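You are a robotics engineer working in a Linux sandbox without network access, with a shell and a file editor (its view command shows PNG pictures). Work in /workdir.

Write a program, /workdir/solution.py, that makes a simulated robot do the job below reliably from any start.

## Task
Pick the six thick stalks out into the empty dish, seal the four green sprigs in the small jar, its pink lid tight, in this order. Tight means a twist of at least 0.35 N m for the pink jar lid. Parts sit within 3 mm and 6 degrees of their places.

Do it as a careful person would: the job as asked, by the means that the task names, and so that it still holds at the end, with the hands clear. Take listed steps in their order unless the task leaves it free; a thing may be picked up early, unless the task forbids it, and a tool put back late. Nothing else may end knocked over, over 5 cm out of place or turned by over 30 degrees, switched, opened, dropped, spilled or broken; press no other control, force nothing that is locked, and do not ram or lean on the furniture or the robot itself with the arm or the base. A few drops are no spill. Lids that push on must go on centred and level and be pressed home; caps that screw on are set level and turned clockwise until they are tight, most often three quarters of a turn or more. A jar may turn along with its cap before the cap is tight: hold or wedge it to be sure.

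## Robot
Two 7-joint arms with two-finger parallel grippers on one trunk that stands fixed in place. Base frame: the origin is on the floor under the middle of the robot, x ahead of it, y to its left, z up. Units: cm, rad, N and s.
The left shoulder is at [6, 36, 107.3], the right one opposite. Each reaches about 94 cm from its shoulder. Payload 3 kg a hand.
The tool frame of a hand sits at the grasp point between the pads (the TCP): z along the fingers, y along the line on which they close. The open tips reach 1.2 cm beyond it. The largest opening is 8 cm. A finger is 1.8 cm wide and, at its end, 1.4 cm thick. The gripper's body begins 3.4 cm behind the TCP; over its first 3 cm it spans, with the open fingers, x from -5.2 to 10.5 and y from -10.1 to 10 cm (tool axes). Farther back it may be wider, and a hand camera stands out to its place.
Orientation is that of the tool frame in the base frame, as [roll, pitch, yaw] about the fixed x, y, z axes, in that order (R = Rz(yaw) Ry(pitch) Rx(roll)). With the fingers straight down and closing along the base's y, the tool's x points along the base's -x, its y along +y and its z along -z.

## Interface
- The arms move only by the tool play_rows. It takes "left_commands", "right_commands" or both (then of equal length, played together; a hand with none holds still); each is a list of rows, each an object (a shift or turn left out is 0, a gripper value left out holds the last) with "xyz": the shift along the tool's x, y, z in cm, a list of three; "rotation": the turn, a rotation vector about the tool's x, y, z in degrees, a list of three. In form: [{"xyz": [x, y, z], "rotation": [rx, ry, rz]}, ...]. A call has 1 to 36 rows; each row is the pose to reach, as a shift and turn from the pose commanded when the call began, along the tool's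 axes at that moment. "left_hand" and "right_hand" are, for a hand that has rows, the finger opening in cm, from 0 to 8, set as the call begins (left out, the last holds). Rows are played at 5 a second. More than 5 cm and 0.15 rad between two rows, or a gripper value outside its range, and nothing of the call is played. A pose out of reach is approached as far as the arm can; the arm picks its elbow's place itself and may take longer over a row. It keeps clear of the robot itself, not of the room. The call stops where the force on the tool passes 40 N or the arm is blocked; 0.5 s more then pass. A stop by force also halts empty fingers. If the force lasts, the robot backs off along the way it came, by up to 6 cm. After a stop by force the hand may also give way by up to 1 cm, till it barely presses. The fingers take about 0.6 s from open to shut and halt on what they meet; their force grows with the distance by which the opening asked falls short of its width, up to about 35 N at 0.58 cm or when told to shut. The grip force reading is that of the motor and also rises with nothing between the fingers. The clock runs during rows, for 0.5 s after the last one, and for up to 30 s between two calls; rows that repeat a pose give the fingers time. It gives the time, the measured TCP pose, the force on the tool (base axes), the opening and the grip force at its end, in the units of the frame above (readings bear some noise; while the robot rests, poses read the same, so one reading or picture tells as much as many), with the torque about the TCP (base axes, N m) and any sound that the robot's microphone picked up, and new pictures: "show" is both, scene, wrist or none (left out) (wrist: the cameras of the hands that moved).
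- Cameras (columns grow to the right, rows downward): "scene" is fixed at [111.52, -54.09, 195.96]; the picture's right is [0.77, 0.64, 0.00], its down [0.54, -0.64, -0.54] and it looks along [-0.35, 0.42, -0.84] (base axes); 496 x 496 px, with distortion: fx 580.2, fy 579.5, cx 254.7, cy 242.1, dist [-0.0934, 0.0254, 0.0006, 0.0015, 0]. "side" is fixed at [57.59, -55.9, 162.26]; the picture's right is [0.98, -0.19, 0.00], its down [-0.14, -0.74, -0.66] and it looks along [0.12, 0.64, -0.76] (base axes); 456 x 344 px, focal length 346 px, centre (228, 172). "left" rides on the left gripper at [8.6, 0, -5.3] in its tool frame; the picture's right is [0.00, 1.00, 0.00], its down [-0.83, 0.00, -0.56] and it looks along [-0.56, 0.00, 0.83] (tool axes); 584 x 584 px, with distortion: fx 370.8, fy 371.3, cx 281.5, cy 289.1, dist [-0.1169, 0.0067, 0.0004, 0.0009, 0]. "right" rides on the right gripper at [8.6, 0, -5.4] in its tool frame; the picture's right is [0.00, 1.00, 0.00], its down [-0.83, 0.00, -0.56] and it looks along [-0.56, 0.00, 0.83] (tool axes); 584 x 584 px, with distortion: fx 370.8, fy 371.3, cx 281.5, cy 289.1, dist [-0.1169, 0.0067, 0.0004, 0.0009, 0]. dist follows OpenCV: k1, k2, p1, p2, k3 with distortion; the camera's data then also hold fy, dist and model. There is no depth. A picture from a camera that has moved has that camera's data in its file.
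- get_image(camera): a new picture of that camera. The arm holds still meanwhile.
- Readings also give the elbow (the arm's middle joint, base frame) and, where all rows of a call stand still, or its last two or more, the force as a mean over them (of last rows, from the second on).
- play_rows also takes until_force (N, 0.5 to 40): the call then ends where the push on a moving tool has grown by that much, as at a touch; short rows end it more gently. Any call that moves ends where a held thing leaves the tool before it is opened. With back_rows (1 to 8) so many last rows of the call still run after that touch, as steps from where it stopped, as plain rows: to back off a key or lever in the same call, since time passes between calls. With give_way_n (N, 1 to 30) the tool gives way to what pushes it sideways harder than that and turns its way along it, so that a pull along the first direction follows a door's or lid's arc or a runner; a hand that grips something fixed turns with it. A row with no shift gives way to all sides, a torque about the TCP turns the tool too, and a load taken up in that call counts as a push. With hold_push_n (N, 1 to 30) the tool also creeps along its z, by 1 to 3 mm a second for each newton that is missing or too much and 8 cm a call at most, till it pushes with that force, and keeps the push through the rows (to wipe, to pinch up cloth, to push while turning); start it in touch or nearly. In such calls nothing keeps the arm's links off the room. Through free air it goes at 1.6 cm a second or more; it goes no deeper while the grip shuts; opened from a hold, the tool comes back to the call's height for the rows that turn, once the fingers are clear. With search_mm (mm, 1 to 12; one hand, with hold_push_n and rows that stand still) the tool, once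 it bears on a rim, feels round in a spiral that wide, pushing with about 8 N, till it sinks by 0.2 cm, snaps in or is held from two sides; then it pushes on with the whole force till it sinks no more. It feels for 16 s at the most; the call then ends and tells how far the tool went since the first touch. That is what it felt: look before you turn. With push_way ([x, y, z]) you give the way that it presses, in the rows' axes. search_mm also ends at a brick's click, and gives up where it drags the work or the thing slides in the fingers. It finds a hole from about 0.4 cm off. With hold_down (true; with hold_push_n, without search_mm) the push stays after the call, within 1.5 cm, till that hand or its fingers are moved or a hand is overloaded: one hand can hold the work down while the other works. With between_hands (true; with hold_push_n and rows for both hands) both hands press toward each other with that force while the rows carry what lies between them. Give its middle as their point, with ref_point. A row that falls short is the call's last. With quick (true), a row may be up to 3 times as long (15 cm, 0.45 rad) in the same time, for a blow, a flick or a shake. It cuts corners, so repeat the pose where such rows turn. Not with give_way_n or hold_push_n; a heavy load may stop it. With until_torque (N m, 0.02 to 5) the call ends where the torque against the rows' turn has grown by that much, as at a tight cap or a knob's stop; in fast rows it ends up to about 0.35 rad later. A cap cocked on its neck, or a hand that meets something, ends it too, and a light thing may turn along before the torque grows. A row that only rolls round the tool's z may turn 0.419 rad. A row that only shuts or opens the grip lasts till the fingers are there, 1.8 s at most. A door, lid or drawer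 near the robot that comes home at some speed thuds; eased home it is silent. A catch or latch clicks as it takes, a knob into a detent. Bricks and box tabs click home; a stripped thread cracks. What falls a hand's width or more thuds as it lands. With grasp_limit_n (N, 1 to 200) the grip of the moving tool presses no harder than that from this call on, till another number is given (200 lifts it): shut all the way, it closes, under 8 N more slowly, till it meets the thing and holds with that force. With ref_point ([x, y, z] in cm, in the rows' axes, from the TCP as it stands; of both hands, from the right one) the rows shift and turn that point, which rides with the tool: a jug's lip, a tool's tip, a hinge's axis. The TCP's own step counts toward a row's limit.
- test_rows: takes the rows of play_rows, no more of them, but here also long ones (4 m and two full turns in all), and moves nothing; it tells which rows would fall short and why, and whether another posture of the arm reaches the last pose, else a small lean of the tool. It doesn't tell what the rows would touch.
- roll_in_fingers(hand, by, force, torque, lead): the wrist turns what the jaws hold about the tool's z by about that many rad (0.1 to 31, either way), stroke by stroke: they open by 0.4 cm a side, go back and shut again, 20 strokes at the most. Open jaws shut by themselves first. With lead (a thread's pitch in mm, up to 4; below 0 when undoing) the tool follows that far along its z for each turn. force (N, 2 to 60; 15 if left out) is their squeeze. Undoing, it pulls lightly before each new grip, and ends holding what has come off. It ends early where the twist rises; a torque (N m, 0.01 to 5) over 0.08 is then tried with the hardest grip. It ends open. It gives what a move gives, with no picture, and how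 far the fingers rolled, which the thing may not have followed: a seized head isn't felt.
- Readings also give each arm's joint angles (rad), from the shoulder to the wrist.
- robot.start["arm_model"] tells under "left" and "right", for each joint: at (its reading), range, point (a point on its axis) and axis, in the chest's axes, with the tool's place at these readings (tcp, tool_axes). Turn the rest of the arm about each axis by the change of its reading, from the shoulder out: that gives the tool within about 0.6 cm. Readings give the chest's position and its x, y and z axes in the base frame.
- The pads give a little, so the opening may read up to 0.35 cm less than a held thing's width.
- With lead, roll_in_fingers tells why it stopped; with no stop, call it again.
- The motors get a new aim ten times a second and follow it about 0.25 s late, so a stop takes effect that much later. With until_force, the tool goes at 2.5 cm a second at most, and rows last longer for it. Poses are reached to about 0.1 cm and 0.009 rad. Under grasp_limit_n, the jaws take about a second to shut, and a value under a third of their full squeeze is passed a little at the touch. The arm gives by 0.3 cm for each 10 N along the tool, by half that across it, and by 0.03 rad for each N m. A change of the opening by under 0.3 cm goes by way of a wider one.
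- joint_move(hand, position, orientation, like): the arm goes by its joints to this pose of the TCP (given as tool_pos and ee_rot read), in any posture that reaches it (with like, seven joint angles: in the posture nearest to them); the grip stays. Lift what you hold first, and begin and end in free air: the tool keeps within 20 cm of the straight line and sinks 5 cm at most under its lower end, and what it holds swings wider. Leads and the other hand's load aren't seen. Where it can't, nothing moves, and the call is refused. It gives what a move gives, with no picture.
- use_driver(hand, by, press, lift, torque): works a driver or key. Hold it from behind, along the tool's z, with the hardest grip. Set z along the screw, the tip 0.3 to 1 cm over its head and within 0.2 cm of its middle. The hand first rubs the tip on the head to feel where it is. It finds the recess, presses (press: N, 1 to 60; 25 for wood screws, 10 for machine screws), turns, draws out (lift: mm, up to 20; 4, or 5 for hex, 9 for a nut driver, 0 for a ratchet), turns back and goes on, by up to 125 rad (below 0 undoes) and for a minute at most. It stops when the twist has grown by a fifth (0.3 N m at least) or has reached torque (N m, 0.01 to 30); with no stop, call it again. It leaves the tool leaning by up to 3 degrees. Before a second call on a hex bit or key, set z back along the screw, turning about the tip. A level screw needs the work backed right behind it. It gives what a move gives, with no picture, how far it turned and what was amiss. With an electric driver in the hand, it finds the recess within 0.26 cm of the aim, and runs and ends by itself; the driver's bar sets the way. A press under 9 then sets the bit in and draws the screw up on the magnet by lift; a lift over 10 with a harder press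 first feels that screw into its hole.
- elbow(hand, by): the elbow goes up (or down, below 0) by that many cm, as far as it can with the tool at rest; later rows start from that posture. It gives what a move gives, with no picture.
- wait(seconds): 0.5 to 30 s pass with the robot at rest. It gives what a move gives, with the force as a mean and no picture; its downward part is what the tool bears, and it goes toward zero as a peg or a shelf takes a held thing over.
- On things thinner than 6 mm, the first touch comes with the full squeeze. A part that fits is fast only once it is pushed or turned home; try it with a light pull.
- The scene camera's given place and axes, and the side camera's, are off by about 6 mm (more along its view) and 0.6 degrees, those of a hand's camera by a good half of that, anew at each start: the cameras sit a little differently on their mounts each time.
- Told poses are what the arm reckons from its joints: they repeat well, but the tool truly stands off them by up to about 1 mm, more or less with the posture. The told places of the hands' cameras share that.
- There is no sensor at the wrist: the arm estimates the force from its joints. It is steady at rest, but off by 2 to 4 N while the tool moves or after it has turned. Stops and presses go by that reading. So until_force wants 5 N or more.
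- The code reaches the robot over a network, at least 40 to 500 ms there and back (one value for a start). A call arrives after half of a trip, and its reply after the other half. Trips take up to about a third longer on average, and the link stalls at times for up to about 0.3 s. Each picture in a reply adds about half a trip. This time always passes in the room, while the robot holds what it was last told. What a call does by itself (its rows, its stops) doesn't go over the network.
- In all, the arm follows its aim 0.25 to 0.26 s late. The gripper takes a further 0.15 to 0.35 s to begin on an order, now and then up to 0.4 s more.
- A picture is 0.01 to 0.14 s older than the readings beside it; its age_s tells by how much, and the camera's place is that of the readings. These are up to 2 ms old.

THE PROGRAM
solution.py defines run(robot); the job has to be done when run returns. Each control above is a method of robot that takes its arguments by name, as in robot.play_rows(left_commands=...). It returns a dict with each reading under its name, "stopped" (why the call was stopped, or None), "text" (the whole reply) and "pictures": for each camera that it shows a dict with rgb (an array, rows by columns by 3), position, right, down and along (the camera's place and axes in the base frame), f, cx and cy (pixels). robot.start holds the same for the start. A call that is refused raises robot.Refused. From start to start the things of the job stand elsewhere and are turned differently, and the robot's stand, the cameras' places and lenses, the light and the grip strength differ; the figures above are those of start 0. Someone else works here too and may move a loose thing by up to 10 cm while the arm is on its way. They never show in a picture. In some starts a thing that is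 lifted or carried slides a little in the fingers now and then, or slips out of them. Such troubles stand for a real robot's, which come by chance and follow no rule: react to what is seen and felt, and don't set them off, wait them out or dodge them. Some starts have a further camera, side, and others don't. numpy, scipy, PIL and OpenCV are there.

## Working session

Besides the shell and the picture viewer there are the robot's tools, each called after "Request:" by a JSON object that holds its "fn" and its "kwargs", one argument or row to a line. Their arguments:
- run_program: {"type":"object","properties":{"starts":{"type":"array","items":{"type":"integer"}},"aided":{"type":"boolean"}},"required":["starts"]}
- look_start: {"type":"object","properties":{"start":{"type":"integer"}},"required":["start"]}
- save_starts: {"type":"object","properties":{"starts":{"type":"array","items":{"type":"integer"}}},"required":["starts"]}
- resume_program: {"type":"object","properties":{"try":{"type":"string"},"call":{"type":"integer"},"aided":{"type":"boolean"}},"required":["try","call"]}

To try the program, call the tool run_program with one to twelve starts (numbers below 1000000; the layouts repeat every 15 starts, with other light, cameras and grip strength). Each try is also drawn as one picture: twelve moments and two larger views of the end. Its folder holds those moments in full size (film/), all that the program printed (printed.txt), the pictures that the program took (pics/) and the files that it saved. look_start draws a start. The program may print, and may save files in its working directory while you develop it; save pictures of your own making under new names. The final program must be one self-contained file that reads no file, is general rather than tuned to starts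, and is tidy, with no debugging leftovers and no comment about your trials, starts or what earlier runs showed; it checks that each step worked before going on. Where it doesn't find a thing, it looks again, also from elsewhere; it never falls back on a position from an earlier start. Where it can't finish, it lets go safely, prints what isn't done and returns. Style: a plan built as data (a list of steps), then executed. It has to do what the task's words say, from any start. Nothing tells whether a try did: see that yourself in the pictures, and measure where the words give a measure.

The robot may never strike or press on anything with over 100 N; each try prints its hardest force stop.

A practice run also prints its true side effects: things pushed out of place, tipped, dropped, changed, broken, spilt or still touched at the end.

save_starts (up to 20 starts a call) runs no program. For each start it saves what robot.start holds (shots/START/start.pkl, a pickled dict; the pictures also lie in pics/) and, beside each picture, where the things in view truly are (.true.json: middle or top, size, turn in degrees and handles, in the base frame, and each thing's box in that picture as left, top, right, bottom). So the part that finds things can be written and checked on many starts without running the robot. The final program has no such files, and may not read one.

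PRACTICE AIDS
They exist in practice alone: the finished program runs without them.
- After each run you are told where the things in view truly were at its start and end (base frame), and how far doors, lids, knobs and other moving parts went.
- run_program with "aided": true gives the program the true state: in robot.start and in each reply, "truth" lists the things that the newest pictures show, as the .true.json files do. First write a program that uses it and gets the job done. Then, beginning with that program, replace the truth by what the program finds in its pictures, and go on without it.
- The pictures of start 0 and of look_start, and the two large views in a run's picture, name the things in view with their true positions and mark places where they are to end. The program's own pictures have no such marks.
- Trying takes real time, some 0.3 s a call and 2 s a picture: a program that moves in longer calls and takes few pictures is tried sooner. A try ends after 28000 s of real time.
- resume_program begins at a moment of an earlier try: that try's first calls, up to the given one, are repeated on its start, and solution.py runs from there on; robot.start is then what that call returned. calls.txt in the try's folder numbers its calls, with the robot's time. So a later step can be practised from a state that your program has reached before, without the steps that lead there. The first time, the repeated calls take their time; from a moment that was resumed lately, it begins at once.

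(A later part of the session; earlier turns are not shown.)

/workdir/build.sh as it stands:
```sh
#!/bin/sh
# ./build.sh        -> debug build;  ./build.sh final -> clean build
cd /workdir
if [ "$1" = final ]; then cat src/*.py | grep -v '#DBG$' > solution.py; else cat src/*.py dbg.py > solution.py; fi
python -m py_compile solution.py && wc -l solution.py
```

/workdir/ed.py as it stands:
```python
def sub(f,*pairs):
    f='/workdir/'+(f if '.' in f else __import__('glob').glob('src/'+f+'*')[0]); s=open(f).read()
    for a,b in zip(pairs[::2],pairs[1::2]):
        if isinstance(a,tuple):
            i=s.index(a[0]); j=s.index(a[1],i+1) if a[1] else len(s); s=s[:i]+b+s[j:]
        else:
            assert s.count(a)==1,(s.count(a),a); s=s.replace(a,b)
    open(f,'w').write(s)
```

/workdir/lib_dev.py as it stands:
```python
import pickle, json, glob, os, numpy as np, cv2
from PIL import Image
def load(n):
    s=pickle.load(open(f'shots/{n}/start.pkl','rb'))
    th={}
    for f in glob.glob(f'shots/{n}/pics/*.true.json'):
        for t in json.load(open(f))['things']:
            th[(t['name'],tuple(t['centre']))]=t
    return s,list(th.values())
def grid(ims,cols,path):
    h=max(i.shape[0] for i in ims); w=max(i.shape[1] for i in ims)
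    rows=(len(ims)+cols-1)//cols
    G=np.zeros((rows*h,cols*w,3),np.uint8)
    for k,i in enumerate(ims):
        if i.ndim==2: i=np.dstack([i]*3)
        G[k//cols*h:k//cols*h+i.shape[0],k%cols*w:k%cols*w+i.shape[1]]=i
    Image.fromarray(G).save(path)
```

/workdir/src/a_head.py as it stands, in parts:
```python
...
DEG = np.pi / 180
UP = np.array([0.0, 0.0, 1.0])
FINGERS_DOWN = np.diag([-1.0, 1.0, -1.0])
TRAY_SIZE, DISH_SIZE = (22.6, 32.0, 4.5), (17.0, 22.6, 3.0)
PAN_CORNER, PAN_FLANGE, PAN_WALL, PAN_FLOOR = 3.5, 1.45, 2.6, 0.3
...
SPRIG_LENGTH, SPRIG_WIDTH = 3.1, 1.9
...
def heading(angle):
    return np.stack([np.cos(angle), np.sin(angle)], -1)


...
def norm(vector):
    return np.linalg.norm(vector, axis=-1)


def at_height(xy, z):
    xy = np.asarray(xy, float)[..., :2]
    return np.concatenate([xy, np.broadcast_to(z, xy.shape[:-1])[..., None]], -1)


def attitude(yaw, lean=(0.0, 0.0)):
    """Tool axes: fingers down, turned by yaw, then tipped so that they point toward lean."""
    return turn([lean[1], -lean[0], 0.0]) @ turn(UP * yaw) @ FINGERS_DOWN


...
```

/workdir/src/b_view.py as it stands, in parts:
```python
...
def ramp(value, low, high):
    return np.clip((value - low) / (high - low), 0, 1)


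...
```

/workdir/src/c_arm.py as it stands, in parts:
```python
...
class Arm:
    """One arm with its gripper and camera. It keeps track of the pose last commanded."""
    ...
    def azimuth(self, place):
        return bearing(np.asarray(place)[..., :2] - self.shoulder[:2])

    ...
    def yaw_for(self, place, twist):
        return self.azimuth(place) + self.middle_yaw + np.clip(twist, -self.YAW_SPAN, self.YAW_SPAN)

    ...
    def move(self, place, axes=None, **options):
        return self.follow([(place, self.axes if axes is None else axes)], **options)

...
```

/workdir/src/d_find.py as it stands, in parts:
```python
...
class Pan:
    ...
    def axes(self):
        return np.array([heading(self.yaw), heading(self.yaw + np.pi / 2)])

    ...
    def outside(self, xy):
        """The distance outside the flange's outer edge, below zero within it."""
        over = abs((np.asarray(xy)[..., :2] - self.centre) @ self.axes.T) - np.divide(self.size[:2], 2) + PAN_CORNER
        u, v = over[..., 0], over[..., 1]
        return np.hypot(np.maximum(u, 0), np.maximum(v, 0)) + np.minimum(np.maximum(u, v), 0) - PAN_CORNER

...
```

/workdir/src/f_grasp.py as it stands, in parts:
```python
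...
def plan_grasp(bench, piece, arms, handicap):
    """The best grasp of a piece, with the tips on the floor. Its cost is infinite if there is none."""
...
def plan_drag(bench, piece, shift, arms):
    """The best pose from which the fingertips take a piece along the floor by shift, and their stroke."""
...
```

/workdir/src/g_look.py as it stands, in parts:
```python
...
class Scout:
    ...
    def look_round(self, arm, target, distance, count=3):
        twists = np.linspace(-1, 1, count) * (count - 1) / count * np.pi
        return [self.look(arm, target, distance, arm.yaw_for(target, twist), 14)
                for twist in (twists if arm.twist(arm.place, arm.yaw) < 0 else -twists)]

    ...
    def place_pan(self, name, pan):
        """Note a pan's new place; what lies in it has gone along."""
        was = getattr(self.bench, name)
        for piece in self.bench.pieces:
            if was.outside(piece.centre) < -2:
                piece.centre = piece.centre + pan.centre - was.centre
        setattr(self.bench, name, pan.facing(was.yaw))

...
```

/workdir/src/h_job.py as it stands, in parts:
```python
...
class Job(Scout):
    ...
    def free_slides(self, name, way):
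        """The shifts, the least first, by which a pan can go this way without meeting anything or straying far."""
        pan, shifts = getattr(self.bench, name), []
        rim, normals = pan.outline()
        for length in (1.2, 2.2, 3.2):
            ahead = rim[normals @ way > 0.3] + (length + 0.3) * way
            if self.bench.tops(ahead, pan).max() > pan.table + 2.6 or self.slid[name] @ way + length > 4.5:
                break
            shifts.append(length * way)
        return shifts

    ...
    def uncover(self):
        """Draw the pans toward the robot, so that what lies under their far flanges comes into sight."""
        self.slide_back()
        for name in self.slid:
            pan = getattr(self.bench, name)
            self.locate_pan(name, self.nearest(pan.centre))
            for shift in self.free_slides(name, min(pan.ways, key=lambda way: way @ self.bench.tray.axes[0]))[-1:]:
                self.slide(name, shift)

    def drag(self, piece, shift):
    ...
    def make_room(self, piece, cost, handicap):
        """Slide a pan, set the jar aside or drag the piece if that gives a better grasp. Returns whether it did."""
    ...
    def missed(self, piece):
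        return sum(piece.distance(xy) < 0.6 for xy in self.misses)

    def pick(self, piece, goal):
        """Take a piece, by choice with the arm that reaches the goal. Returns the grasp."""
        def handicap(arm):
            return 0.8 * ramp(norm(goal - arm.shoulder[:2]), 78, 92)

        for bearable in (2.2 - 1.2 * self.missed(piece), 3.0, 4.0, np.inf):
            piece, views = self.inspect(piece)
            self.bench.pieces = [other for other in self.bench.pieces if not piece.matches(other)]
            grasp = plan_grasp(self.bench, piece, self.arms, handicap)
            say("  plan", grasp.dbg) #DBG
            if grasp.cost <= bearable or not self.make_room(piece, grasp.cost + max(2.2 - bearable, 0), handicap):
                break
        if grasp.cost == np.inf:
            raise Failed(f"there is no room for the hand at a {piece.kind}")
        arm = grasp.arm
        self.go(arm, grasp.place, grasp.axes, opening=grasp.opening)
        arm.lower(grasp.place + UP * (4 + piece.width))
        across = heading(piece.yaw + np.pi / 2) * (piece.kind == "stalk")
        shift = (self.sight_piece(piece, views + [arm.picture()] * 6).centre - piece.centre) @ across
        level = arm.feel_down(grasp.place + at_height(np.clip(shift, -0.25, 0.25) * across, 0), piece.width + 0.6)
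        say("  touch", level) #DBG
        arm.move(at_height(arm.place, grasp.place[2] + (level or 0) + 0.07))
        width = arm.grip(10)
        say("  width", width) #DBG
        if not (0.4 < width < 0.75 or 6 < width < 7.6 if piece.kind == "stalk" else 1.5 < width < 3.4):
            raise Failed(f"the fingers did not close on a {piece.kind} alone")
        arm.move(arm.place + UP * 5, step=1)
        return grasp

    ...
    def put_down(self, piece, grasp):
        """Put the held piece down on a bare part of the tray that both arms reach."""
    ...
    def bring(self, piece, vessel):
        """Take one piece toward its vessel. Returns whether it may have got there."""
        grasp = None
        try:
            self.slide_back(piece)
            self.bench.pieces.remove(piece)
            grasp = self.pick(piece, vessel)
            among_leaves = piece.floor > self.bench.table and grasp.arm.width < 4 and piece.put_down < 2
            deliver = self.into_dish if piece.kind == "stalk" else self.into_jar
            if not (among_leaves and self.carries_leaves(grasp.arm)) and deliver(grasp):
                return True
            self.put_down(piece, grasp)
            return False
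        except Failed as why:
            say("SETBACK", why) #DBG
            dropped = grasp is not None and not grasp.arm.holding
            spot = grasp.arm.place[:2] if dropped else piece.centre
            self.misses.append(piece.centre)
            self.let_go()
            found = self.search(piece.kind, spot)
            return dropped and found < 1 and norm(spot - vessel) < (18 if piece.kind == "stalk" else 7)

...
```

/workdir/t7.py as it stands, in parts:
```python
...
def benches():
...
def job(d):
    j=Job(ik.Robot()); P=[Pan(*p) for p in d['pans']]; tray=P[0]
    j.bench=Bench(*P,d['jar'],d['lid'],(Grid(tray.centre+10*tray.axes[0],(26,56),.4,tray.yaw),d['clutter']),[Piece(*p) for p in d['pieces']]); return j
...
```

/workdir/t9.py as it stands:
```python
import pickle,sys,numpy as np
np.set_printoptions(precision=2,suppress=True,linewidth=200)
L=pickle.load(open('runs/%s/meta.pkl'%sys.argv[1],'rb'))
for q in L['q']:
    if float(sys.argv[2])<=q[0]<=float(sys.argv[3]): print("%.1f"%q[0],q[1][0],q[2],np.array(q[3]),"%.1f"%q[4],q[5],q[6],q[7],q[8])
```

```bash
cd /workdir && python - <<'E'
from ed import sub
sub('f',"yield shift, 0.0, skew, opening, 2 * angle ** 2 + abs(shift) * (0.1 if stalk else 1.0) + 0.25 * (play < 0.5)",
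"yield shift, 0.0, skew, opening, cost + 0.25 * (play < 0.5)",
"""+ 1.9 * np.tan(angle)
""","""+ 1.9 * np.tan(angle)
            cost = 2.5 * angle ** 2 + 0.1 * abs(shift)
""",
"""(SPRIG_LENGTH - SPRIG_WIDTH) * np.sin(angle)
""","""(SPRIG_LENGTH - SPRIG_WIDTH) * np.sin(angle)
            cost = 5 * angle ** 2 + abs(shift)
""",
"(3.5 if stalk and skew < 90","(2.5 if stalk and skew < 90",
"1.5 * raised ** 2, np.inf)","2 * raised ** 2, np.inf)",
"""        spine = np.linspace(-0.5, 0.5, 7)[:, None] * (piece.length - piece.width) - shift
        load = at_height(spot + spine * heading(piece.yaw + swivel * DEG), piece.floor + piece.width / 2)
""","""        yaw = piece.yaw + swivel * DEG
        load = replace(piece, centre=spot - shift * heading(yaw), yaw=yaw).spine
""",
"""    spine = at_height(piece.centre + np.linspace(-0.5, 0.5, 5)[:, None] * piece.length * heading(piece.yaw),
                      piece.floor + piece.width / 2)
""","",
"opening, spine + at_height(t * shift, 0) if t else None)","opening, piece.spine + at_height(t * shift, 0) if t else None)")
sub('e','''    def distance(self, xy):''','''    @property
    def spine(self):
        """Seven points along the piece's axis."""
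        steps = np.linspace(-0.5, 0.5, 7)[:, None] * (self.length - self.width)
        return at_height(self.centre + steps * heading(self.yaw), self.floor + self.width / 2)

    def distance(self, xy):''')
sub('c',"    YAW_SPAN = 142 * DEG\n","    YAW_SPAN, MOST_SLACK = 142 * DEG, 44\n",
('        """The pose, drawn toward','    def twist'),'''        """The pose, shifted if the arm would have less slack than margin or be folded up."""
        slack = self.slack(place, axes)
        shift = slack - np.clip(slack, margin, self.MOST_SLACK)
        return place + at_height(shift * heading(self.azimuth(place)), 0), axes

''',
"        for lean in np.arange(0, 40, 3) * DEG:","        for lean in np.arange(0, 40, 3) * (DEG if self.slack(target, FINGERS_DOWN) < 20 else -DEG / 2):",
"            if self.slack(place, axes) > 1.5:","            if 1.5 < self.slack(place, axes) < self.MOST_SLACK - 4:")
E
cat > t18.py <<'E'
from t7 import *
import dev
dev.say=lambda *a:None
Arm.picture=lambda s:None; Arm.untangle=lambda s,h:None
d=benches()[2]
for c in[(33.3,44),(31,42),(36,40),(28,50),(40,45),(31,57)]:
  for dist,n in((19,2),(19,3),(26,3)):
    j=job(d); r=j.robot; a=j.arms[0]; j.out=[a]; t=at_height(c,76); ok=''
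    j.go(a,np.array([70,25,95.]),attitude(a.yaw_for((70,25),0))); r.hist=[]
    try: j.look_round(a,t,dist,n); s=a.slack(a.place,a.axes); j.go(a,t+1.2*UP,attitude(a.yaw_for(t,1.5))); a.move(t+1.2*UP)
    except Failed as e: ok=e
    Q=np.array([x[1] for x in r.hist]); R=r.sim['left'].R
    print(c,dist,n,'%.0f %.0f'%(s,a.slack(a.place,a.axes)),Q[-1],np.minimum(Q-R[:,0],R[:,1]-Q).min(0),ok)
print(R.T)
E
python t18.py; awk '$1>1040 && $1<1160' runs/024_start92/log.txt | cut -c1-150
```

```text
(33.3, 44) 19 2 39 50 [-0.43 -0.5   0.2   3.04  0.18  0.56  0.6 ] [2.34 1.23 2.65 0.   2.69 1.1  1.43] the arm fell short
(33.3, 44) 19 3 39 50 [-0.46 -0.5   0.25  3.04  0.22  0.56  0.57] [2.22 1.23 2.59 0.   2.64 1.1  0.85] the arm fell short
(33.3, 44) 26 3 39 50 [-0.54 -0.51  0.36  3.04  0.32  0.58  0.51] [2.12 1.22 2.47 0.   2.54 1.1  0.84] the arm fell short
(31, 42) 19 2 39 51 [-0.37 -0.65  0.23  3.04  0.23  0.63  0.57] [2.36 1.07 2.62 0.   2.63 1.1  1.44] the arm fell short
(31, 42) 19 3 41 51 [-0.41 -0.66  0.28  3.04  0.29  0.64  0.54] [2.23 1.07 2.56 0.   2.57 1.1  0.84] the arm fell short
(31, 42) 26 3 40 51 [-0.48 -0.67  0.41  3.04  0.41  0.66  0.46] [2.12 1.06 2.41 0.   2.45 1.11 0.84] the arm fell short
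(36, 40) 19 2 39 48 [-0.25  0.22 -0.04  2.94 -0.58 -0.02  1.14] [2.42 1.3  2.56 0.01 2.28 0.56 0.94] 
(36, 40) 19 3 39 48 [-0.31  0.22 -0.02  2.93 -0.71 -0.01  1.23] [2.29 1.3  2.48 0.01 2.15 0.57 0.83] 
(36, 40) 26 3 39 48 [-0.43  0.23  0.07  2.9  -0.89  0.02  1.37] [2.18 1.28 2.33 0.02 1.97 0.6  0.7 ] 
(28, 50) 19 2 39 51 [-0.61 -0.62  0.07  3.04  0.07  0.61  0.67] [2.19 1.1  2.73 0.   2.7  1.1  1.38] the arm fell short
(28, 50) 19 3 41 51 [-0.62 -0.62  0.09  3.04  0.09  0.61  0.66] [2.1  1.1  2.69 0.   2.74 1.1  0.89] the arm fell short
(28, 50) 26 3 39 51 [-0.7  -0.63  0.21  3.04  0.21  0.62  0.58] [2.   1.1  2.63 0.   2.65 1.1  0.91] the arm fell short
(40, 45) 19 2 40 44 [-0.38  0.26  0.06  2.82 -0.25  0.06  0.9 ] [2.42 1.3  2.68 0.16 2.61 0.64 1.18] 
(40, 45) 19 3 40 44 [-0.46  0.26  0.1   2.82 -0.39  0.07  1.  ] [2.26 1.3  2.57 0.16 2.48 0.65 0.83] 
(40, 45) 26 3 40 44 [-0.59  0.27  0.19  2.8  -0.59  0.09  1.15] [2.12 1.3  2.38 0.16 2.27 0.67 0.83] 
(31, 57) 19 2 39 46 [-0.68  0.23 -0.    2.9   0.06  0.01  0.67] [2.18 1.3  2.66 0.08 2.7  0.59 1.35] 
(31, 57) 19 3 39 46 [-0.71  0.23  0.    2.9  -0.04  0.01  0.74] [2.07 1.3  2.62 0.08 2.7  0.59 0.9 ] 
(31, 57) 26 3 39 46 [-0.77  0.23  0.01  2.9  -0.22  0.01  0.87] [1.98 1.3  2.6  0.08 2.65 0.59 0.89] 
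[[-2.86 -1.73 -2.86  0.1  -2.86 -0.58 -3.65]
 [ 2.86  1.73  2.86  3.04  2.86  3.12  2.08]]
1045    dish [72.61 21.75] -41.60 0.83
1045   lay [76.86 26.54 78.46] [ 0. 12.] 1.39
1059    dish [72.58 21.74] -41.56 0.84
1059   in dish [1.   0.98 0.98 0.94 0.92 0.86]
1074   in dish [1.   0.99 0.95 0.92 0.88 0.88 0.19]
1074 PIECE 0 sp0.90@32.9,71.1(-0.0,-0.03,-3)
1078    tray [52.81 47.25] 45.34 0.76
1078 slide tray [-0.84 -0.86] 0.07
1096 jar [39.82 63.79] 0.41 err [ 0.02 -0.01]
1106   sight sp0.93@32.8,71.1(-0.1,-0.05,-3)
1106   plan l sh0.0/0.0 sk0 lean[0. 0.] w3.4 c0.0
1115   sight sp0.91@32.8,71.1(-0.1,-0.06,-5)
1125   touch 0.08
1129   width 1.91
1134 jar [39.78 63.75] 0.31 err [-0.02 -0.05]
1141 TEXT left heard: thud into_jar bring
1142 jar [39.74 63.79] 0.31 err [-0.06 -0.01]
1142 PIECE 1 sp0.84@39.8,51.6(-0.2,-0.25,-11)
1144 jar [39.78 63.75] 0.30 err [-0.02 -0.05]
1154    tray [51.98 46.3 ] 45.59 0.81
1154   sight sp0.81@39.7,51.3(-0.0,-0.02,-9)
1154   plan l sh-0.5/0.0 sk-60 lean[ 6. -8.] w4.4 c3.8
1154 remedy [0. 0.] [0. 0.] False [ 3.57 -3.5 ] 2.37
```

```bash
cd /workdir && python - <<'E'
from ed import sub
sub('c',"""        crossed = ramp(-self.outward * self.azimuth(place), 42 * DEG, 55 * DEG)
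        return np.where((slack > 0.3) & (twist < 1), 0.6 * ramp(slack, 2, 0.3) + 0.3 * twist ** 4 + 3 * crossed, np.inf)
""","""        crossed = ramp(-self.outward * self.azimuth(place), 42 * DEG, 55 * DEG)
        cost = 0.6 * ramp(slack, 2, 0.3) + 3 * ramp(slack - self.MOST_SLACK, 1, 8) + 0.3 * twist ** 4 + 3 * crossed
        return np.where((slack > 0.3) & (twist < 1), cost, np.inf)
""")
sub('h','''    def uncover(self):''','''    def in_the_way(self, name, shift):
        """The pieces on the table that a pan would push along if it were slid so."""
        pan = getattr(self.bench, name)
        return [piece for piece in self.bench.pieces if piece.floor == pan.table and piece.score > 0.5 and shift.any()
                and pan.outside(piece.spine[:, :2] - shift).min() < piece.width / 2 - PAN_WALL]

    def uncover(self):''',
"""            return 1.5 * jar + 0.6 * drag.any() + sum(0.5 * s.any() + 0.1 * norm(s) for s in (tray, dish, drag))
""","""            return (1.5 * jar + 0.6 * drag.any() + sum(0.5 * s.any() + 0.1 * norm(s) for s in (tray, dish, drag))
                    + 0.6 * len(self.in_the_way("tray", tray) + self.in_the_way("dish", dish)))
""",
"""            if shift.any():
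                self.slide(name, shift)
""","""            for other in self.in_the_way(name, shift):
                self.put_down(other, self.pick(other, bench.tray.centre))
            if shift.any():
                self.slide(name, shift)
""",
"""            return piece.score * 0.6 ** self.missed(piece)
""","""            behind_tray = (piece.centre - bench.tray.centre) @ bench.tray.axes[0] > TRAY_SIZE[0] / 2
            return piece.score * 0.6 ** (self.missed(piece) + behind_tray)
""")
E
cat > t7b.py <<'E'
from t7 import *
import dev
dev.say=lambda *a:None
for k,d in benches().items():
    if str(k) not in sys.argv[1:]: continue
    for p0 in job(d).bench.pieces:
        j=job(d); b=j.bench; far=(p0.centre-b.tray.centre)@b.tray.axes[0]>11.3
        b.pieces=[q for q in b.pieces if norm(q.centre-p0.centre)>.1 and (p0.kind=='stalk' or q.kind=='sprig') and not (far and q.kind==p0.kind and (q.centre-b.tray.centre)@b.tray.axes[0]<11.3)]
        p=replace(p0); acts=[]
        def slide(n,s): acts.append((n,s)); j.place_pan(n,replace(getattr(b,n),centre=getattr(b,n).centre+s)); j.slid[n]=j.slid[n]+s
        def mj(a): acts.append(('jar',)); b.jar=np.array([40.,90])
        def drag(p,s): q=plan_drag(b,p,s,j.arms)[0]; acts.append(('rake' if q.opening else 'press',s,np.round(q.axes[2,:2]/DEG))); p.centre=p.centre+s
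        def pd(o,g): acts.append(('clear',o.kind)); b.pieces.remove(o)
        j.slide=slide; j.set_jar_aside=mj; j.drag=drag; j.put_down=pd; j.pick=lambda *a:0
        for bear in (2.2,3,4,np.inf):
            g=plan_grasp(b,p,j.arms,lambda a:0)
            if g.cost<=bear or not j.make_room(p,g.cost,lambda a:0): break
        s=g.arm.slack(g.place,g.axes)
        if g.cost>2 or acts or s>42: print(k,p.kind,p0.centre,round(p.yaw/DEG),g.dbg,'s%.1f'%s,*[x for a in acts for x in a],flush=True)
E
./build.sh; python t7b.py 0 1 2 3 4 5 6 7 > v/o1.txt & python t7b.py 8 9 10 11 12 13 14 > v/o2.txt; wait; cat v/o1.txt v/o2.txt
```

```text
1826 solution.py
0 stalk [ 78.  -12.1] 4 r sh0.0/0.0 sk0 lean[0. 0.] w1.6 c0.2 s4.2 tray [0.  2.2] dish [ 0.02 -1.2 ]
0 stalk [59.1  4.5] 91 r sh0.0/0.0 sk0 lean[0. 0.] w1.6 c0.2 s13.2 tray [2.2 0. ]
0 sprig [84.8 -9.1] 97 r sh0.0/0.0 sk90 lean[12. -8.] w4.2 c2.9 s1.2 tray [-2.2 -0. ]
1 stalk [54.6  3.2] -101 r sh0.0/0.0 sk0 lean[0. 0.] w1.6 c0.2 s17.5 tray [3.2 0. ]
1 stalk [ 69.5 -11.2] -177 r sh0.0/0.0 sk0 lean[0. 0.] w1.6 c0.2 s11.8 tray [0.  3.2]
1 stalk [74.4 26.4] -169 l sh0.0/0.0 sk0 lean[0. 0.] w1.6 c0.2 s10.9 jar
2 stalk [42.8 44.1] -46 l sh0.0/0.0 sk0 lean[0. 0.] w1.6 c0.2 s39.6 press [1.77 1.77] [0. 0.]
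2 stalk [33.3 44. ] 136 l sh-2.4/0.0 sk15 lean[12.  2.] w2.1 c1.8 s46.7 tray [1.56 1.56]
2 sprig [39.5 51.3] -167 l sh0.0/0.0 sk0 lean[0. 0.] w3.4 c0.2 s40.5 press [ 3.54 -3.54] [0. 0.]
2 sprig [52.7 55.5] 131 l sh0.0/0.0 sk0 lean[0. 0.] w3.4 c0.2 s33.6 press [-3.54 -3.54] [0. 0.]
3 stalk [54.5  5.3] -87 r sh0.0/0.0 sk0 lean[0. 0.] w1.6 c0.2 s16.2 tray [3.2 0. ]
3 sprig [82.9 21.3] -131 l sh0.0/0.0 sk-30 lean[-6.  0.] w4.0 c2.0 s3.6
3 sprig [53.6 15.2] -110 l sh0.0/0.0 sk0 lean[0. 0.] w3.4 c0.2 s27.8 tray [3.2 0. ]
4 stalk [54.3  5.5] 75 r sh-0.8/0.0 sk0 lean[0. 0.] w1.6 c0.3 s16.9 tray [2.2 0. ]
4 sprig [74.7 13.4] 67 l sh0.0/0.0 sk0 lean[0. 0.] w3.4 c0.2 s10.1 press [-2.5  0. ] [0. 0.]
4 sprig [82.7 15.2] -53 l sh0.0/0.0 sk30 lean[-6. -0.] w4.0 c1.6 s2.7 tray [-3.2 -0. ]
5 stalk [54.6 12.8] -107 l sh0.0/0.0 sk0 lean[0. 0.] w1.6 c0.2 s25.9 tray [3.2 0. ]
5 sprig [82.8  1.7] 94 r sh0.0/0.0 sk90 lean[-18.   8.] w4.2 c3.5 s0.7
6 stalk [83.3 11.7] 53 l sh-0.8/0.0 sk-30 lean[-6.  2.] w2.9 c2.1 s0.3
6 sprig [53.8  5.4] 106 r sh0.0/0.0 sk90 lean[-6.  0.] w4.2 c2.2 s18.5
6 sprig [53.7 13.2] 102 l sh0.0/0.0 sk90 lean[0. 0.] w4.2 c2.1 s26.9
6 sprig [81.4  2.6] 96 l sh0.0/0.0 sk90 lean[-12.   0.] w4.2 c2.2 s1.1 tray [-2.2 -0. ]
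7 stalk [82.8  1.1] -72 l sh-0.8/0.0 sk15 lean[-23.  -5.] w2.1 c3.1 s1.1 tray [-1.2 -0. ] clear sprig tray [-3.2 -0. ]
7 stalk [60.3  3. ] 97 l sh0.0/0.0 sk0 lean[0. 0.] w1.6 c0.2 s15.8 press [1.77 1.77] [0. 0.]
7 sprig [55.   9.3] -100 l sh0.0/0.0 sk0 lean[6. 8.] w3.4 c0.7 s25.8 tray [3.2 0. ]
8 stalk [80.3 -5.4] -102 r sh2.4/0.0 sk0 lean[0. 0.] w1.6 c0.8 s1.1 tray [-3.2  -0.06]
8 stalk [74.9  1.8] 96 l sh0.0/0.0 sk0 lean[0. 0.] w1.6 c0.2 s5.4 press [-2.5  -0.04] [0. 0.]
9 stalk [82.4 -4.8] 64 r sh-2.4/0.0 sk-15 lean[-12.   2.] w2.1 c1.1 s2.3 tray [-2.2 -0. ]
9 stalk [53.9 -5.3] -90 l sh0.0/0.0 sk0 lean[0. 0.] w1.6 c0.2 s16.7 tray [2.2 0. ]
9 stalk [ 63.5 -12.7] 179 r sh0.0/0.0 sk0 lean[0. 0.] w1.6 c0.2 s17.9 tray [0.  2.2] dish [ 0.02 -1.2 ]
9 sprig [82.1  6.9] -55 l sh0.0/0.0 sk-15 lean[-23.  -7.] w3.7 c2.0 s1.2 tray [-3.2 -0. ]
10 stalk [86.4 12.8] -132 l sh-0.8/0.0 sk-30 lean[18.  0.] w2.9 c2.2 s0.5 tray [-2.2 -0. ] tray [-2.2 -0. ]
10 stalk [59.  7.] 84 r sh0.0/0.0 sk0 lean[0. 0.] w1.6 c0.2 s11.7 tray [2.2 0. ]
10 stalk [64.8  8.4] -100 r sh0.0/0.0 sk0 lean[0. 0.] w1.6 c0.2 s4.4 press [2.5 0. ] [0. 0.]
10 sprig [86.8 28. ] 57 l sh0.0/0.0 sk-15 lean[6. 8.] w3.7 c1.1 s2.3 tray [-3.2 -0. ]
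11 stalk [82.8  5.5] 82 l sh0.0/0.0 sk90 lean[-12.   0.] w7.7 c3.4 s1.1 tray [-1.2 -0. ]
11 stalk [ 67.5 -13.1] -180 r sh0.0/0.0 sk0 lean[0. 0.] w1.6 c0.2 s14.3 tray [0.  1.2]
11 stalk [74.8 10.8] 103 l sh0.0/0.0 sk0 lean[0. 0.] w1.6 c0.2 s9.1 press [-2.5  0. ] [0. 0.]
12 stalk [54.8 -5.1] 103 l sh0.0/0.0 sk0 lean[0. 0.] w1.6 c0.2 s16.1 tray [3.2 0. ]
12 stalk [54.   5.1] -107 r sh0.0/0.0 sk0 lean[0. 0.] w1.6 c0.2 s16.7 tray [2.2 0. ]
12 sprig [82.2 16.4] -108 l sh0.0/0.0 sk90 lean[0. 0.] w4.2 c2.3 s1.4
12 sprig [73.7  3. ] 114 l sh0.0/0.0 sk0 lean[0. 0.] w3.4 c0.2 s5.6 press [-1.77 -1.77] [0. 0.]
13 stalk [54.1  7.1] 72 r sh0.0/0.0 sk0 lean[0. 0.] w1.6 c0.2 s15.4 tray [2.2 0. ]
13 sprig [82.2  6.3] -73 l sh0.0/0.0 sk0 lean[-23.  -7.] w3.4 c1.8 s0.5 tray [-2.2 -0. ]
14 stalk [78.3 27.8] -77 l sh-0.8/0.0 sk0 lean[-6.  0.] w1.6 c0.1 s8.2 jar
14 stalk [81.9 16.4] -95 l sh0.8/0.0 sk-30 lean[0. 0.] w2.9 c1.2 s1.6 tray [-2.2 -0. ]
14 stalk [80.5 -1.9] 94 r sh-2.4/0.0 sk-15 lean[-12.   2.] w2.1 c1.7 s0.4 tray [-3.2 -0. ]
14 stalk [82.1  6.9] -117 l sh0.0/0.0 sk-45 lean[12.  0.] w4.1 c2.6 s1.6 tray [-3.2 -0. ]
14 sprig [54.7 -8.4] -88 r sh0.0/0.0 sk90 lean[0. 0.] w4.2 c2.1 s23.8
```

```bash
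cd /workdir && python - <<'E'
from ed import sub
sub('h',"for length in (1.2, 2.2, 3.2):","for length in (1.2, 2.2, 3.2, 4.4):",
"""            for shift in self.free_slides(name, min(pan.ways, key=lambda way: way @ self.bench.tray.axes[0]))[-1:]:
                self.slide(name, shift)
""","""            shifts = self.free_slides(name, min(pan.ways, key=lambda way: way @ self.bench.tray.axes[0]))[:3]
            if shifts:
                self.slide(name, shifts[-1])
""",
"""        for bearable in (2.2 - 1.2 * self.missed(piece), 3.0, 4.0, np.inf):
""","""        self.bench.pieces.remove(piece)
        for bearable in (1.7 - 1.2 * self.missed(piece), 2.6, 3.6, np.inf):
""","max(2.2 - bearable, 0)","max(1.7 - bearable, 0)",
"""            self.bench.pieces.remove(piece)
            grasp = self.pick""","""            grasp = self.pick""")
sub('t7b.py',"(2.2,3,4,np.inf)","(1.7,2.6,3.6,np.inf)","if g.cost>2 or acts or s>42","if g.cost>1.7")
E
grep -n -E "STOP|limit|UNTANGLE" runs/024_start92/log.txt | cut -c1-200; grep -n -i -E "force|stop" runs/024_start92/calls.txt | grep -v "as much" | head -5 | cut -c1-300;  python t7b.py 0 1 2 3 4 5 6 7 > v/o1.txt & python t7b.py 8 9 10 11 12 13 14 > v/o2.txt; wait; cat v/o1.txt v/o2.txt
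```

```text
39: 243 UNTANGLE [-1.606, -1.412, 1.518, 2.244, 1.393, 1.674, -0.134] [0.703, 0.459, -0.63, 1.669, 0.297, 1.115, 0.536] None False
107: 696 UNTANGLE [-1.482, -1.422, 1.749, 2.653, 1.66, 1.354, -0.197] [0.543, 0.482, -0.71, 1.67, 0.342, 1.121, 0.51] None False
110: 765 UNTANGLE [2.04, -0.656, -1.934, 2.044, -1.059, 0.513, -2.609] [-0.457, 0.452, 0.607, 1.672, -0.286, 1.108, -2.112] None False
111: 796 UNTANGLE [-2.859, 1.627, 1.955, 2.391, -1.152, 2.087, 0.661] [-1.719, 0.403, 0.363, 1.679, -0.155, 1.086, -0.274] None False
119: 830 UNTANGLE [-1.965, -0.792, 2.07, 1.655, 0.543, 1.119, -1.768] [0.37, 0.384, -0.096, 1.684, 0.045, 1.073, -1.504] None False
128: 899 UNTANGLE [-2.187, -1.442, 1.752, 2.089, 1.55, 1.354, -0.323] [0.23, 0.461, -0.641, 1.674, 0.3, 1.11, 0.3] None False
135: 936 UNTANGLE [-1.618, -1.408, 1.745, 2.573, 1.634, 1.342, -0.25] [0.452, 0.469, -0.668, 1.669, 0.318, 1.117, 0.489] None False
146: 996 UNTANGLE [-2.182, -1.445, 1.752, 2.091, 1.557, 1.344, -0.326] [0.232, 0.459, -0.642, 1.674, 0.3, 1.11, 0.3] None False
154:1037 UNTANGLE [-1.417, -1.358, 1.714, 2.934, 1.663, 1.333, -2.046] [-0.042, 0.393, -0.281, 1.684, 0.119, 1.079, -1.197] None True
208:1351 STOP left stopped in row 26 (left hand): the force on the tool passed its limit at 40 N (the readings are from after the stop); the commanded pose is now the measured one [43.18 33.72 77.23] 
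211:1360 UNTANGLE [-1.874, -0.213, 2.079, 2.77, 0.618, 0.326, -0.024] [0.286, 0.393, -0.262, 1.681, 0.117, 1.082, 0.342] None True
0 sprig [84.8 -9.1] 97 r sh0.0/0.0 sk90 lean[12. -0.] w4.2 c2.5 s0.7 tray [-4.4 -0. ]
2 stalk [33.3 44. ] 136 l sh-2.4/0.0 sk15 lean[12.  2.] w2.1 c1.8 s46.7 tray [1.56 1.56]
5 sprig [82.8  1.7] 94 l sh0.0/0.0 sk90 lean[18.  0.] w4.2 c2.3 s1.0 tray [-4.4 -0. ]
6 stalk [83.3 11.7] 53 l sh-0.8/0.0 sk-30 lean[-6.  2.] w2.9 c2.1 s0.3
6 sprig [81.4  2.6] 96 l sh0.0/0.0 sk90 lean[-12.   0.] w4.2 c2.2 s1.1 tray [-2.2 -0. ]
7 stalk [82.8  1.1] -72 l sh-0.8/0.0 sk15 lean[-23.  -5.] w2.1 c3.1 s1.1 clear sprig tray [-4.4 -0. ]
9 sprig [82.1  6.9] -55 l sh0.0/0.0 sk-15 lean[-23.  -7.] w3.7 c2.0 s1.2 tray [-3.2 -0. ]
10 stalk [86.4 12.8] -132 l sh-0.8/0.0 sk-30 lean[18.  0.] w2.9 c2.2 s0.5 tray [-4.4 -0. ]
11 stalk [82.8  5.5] 82 l sh0.0/0.0 sk90 lean[-12.   0.] w7.7 c3.4 s1.1 tray [-1.2 -0. ]
12 sprig [82.2 16.4] -108 l sh0.0/0.0 sk90 lean[0. 0.] w4.2 c2.3 s1.4
13 sprig [82.2  6.3] -73 l sh0.0/0.0 sk0 lean[-23.  -7.] w3.4 c1.8 s0.5 tray [-2.2 -0. ]
14 stalk [82.1  6.9] -117 l sh0.0/0.0 sk-45 lean[12.  0.] w4.1 c2.6 s1.6 tray [-3.2 -0. ]
```

```bash
cd /workdir && sed -n '203,212p' runs/024_start92/log.txt | cut -c1-260; python t9.py 024_start92 1325 1358; python - <<'E'
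import pickle,glob,numpy as np
o=[]
for f in glob.glob('runs/02[24]*/meta.pkl'):
    Q=pickle.load(open(f,'rb'))['q']
    for a,q,b in zip(Q,Q[1:],Q[2:]):
        if q[8]=='feel_down' and q[7]=='move': o.append((q[5][2],q[4],q[3][5],(a[2][2]-q[2][2])/(q[0]-a[0]),f[5:-9],int(q[0])))
o.sort(); print(len(o)); print(*[np.round(x[:4],2).tolist()+list(x[4:]) for x in o[-6:]],sep='\n')
E
```

```text
1317 PIECE 3 sp0.62@42.7,33.4(-0.6,-0.03,-45)
1330    tray [52.01 46.25] 45.75 0.82
1330   sight sp0.92@43.2,33.7(-0.0,0.03,-3)
1330   plan l sh0.0/0.0 sk0 lean[0. 0.] w3.4 c0.2
1342   sight sp0.91@43.2,33.7(0.0,-0.00,-3)
1351 STOP left stopped in row 26 (left hand): the force on the tool passed its limit at 40 N (the readings are from after the stop); the commanded pose is now the measured one [43.18 33.72 77.23] 3.38
1351   touch 0.09
1356   width 1.91
1360 UNTANGLE [-1.874, -0.213, 2.079, 2.77, 0.618, 0.326, -0.024] [0.286, 0.393, -0.262, 1.681, 0.117, 1.082, 0.342] None True
1367 jar [39.82 63.75] 0.37 err [ 0.02 -0.05]
1325.7 l [44.75 31.09 89.96] [-0.87 -0.19  1.06  2.67  0.1   0.69 -0.77] 38.9 [1.9, -1.5, -2.3] 2.9 travel go
1330.8 l [39.65 32.88 89.91] [-0.2  -0.34  0.39  3.01  0.23  0.32 -2.98] 49.9 [2.3, -2.0, -2.4] 2.9 travel go
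1338.0 l [43.14 33.69 89.98] [-0.95 -0.37  1.12  2.78  0.59  0.62 -0.  ] 43.3 [1.6, -0.1, -0.7] 3.38 travel go
1342.1 l [43.23 33.73 83.02] [-1.86 -0.16  2.03  2.79  0.47  0.32  0.08] 43.2 [-0.6, -0.2, -0.6] 3.38 move lower
1345.3 l [43.2  33.74 79.64] [-2.13 -0.3   2.38  2.73  0.82  0.28 -0.18] 42.6 [0.2, -0.2, 1.0] 3.38 move lower
1351.2 l [43.27 33.71 77.23] [-2.22 -0.4   2.51  2.68  1.03  0.27 -0.34] 41.9 [-0.2, 1.0, 0.1] 3.38 move feel_down
1352.3 l [43.23 33.75 77.34] [-2.22 -0.39  2.5   2.68  1.02  0.27 -0.33] 42.0 [0.6, 0.2, -0.4] 3.38 move pick
1356.0 l [43.23 33.74 77.33] [-2.22 -0.39  2.5   2.68  1.02  0.27 -0.33] 42.0 [0.3, 0.0, -0.8] 1.91 grip pick
1357.8 l [43.23 33.71 82.35] [-1.87 -0.21  2.08  2.77  0.62  0.33 -0.02] 43.1 [0.5, 0.2, -0.6] 1.91 move pick
341
[2.7, 11.21, 0.83, 0.4, '022_start88', 662]
[2.8, 0.82, 1.11, 0.27, '022_start86', 983]
[2.8, 10.42, 1.0, 0.33, '022_start78', 1115]
[2.9, 9.09, 1.08, 0.34, '024_start101', 1216]
[3.0, 2.36, 0.97, 0.31, '024_start90', 440]
[3.0, 7.39, 0.93, 0.3, '022_start81', 148]
```

```bash
cd /workdir && ./build.sh
```

```text
1827 solution.py
```

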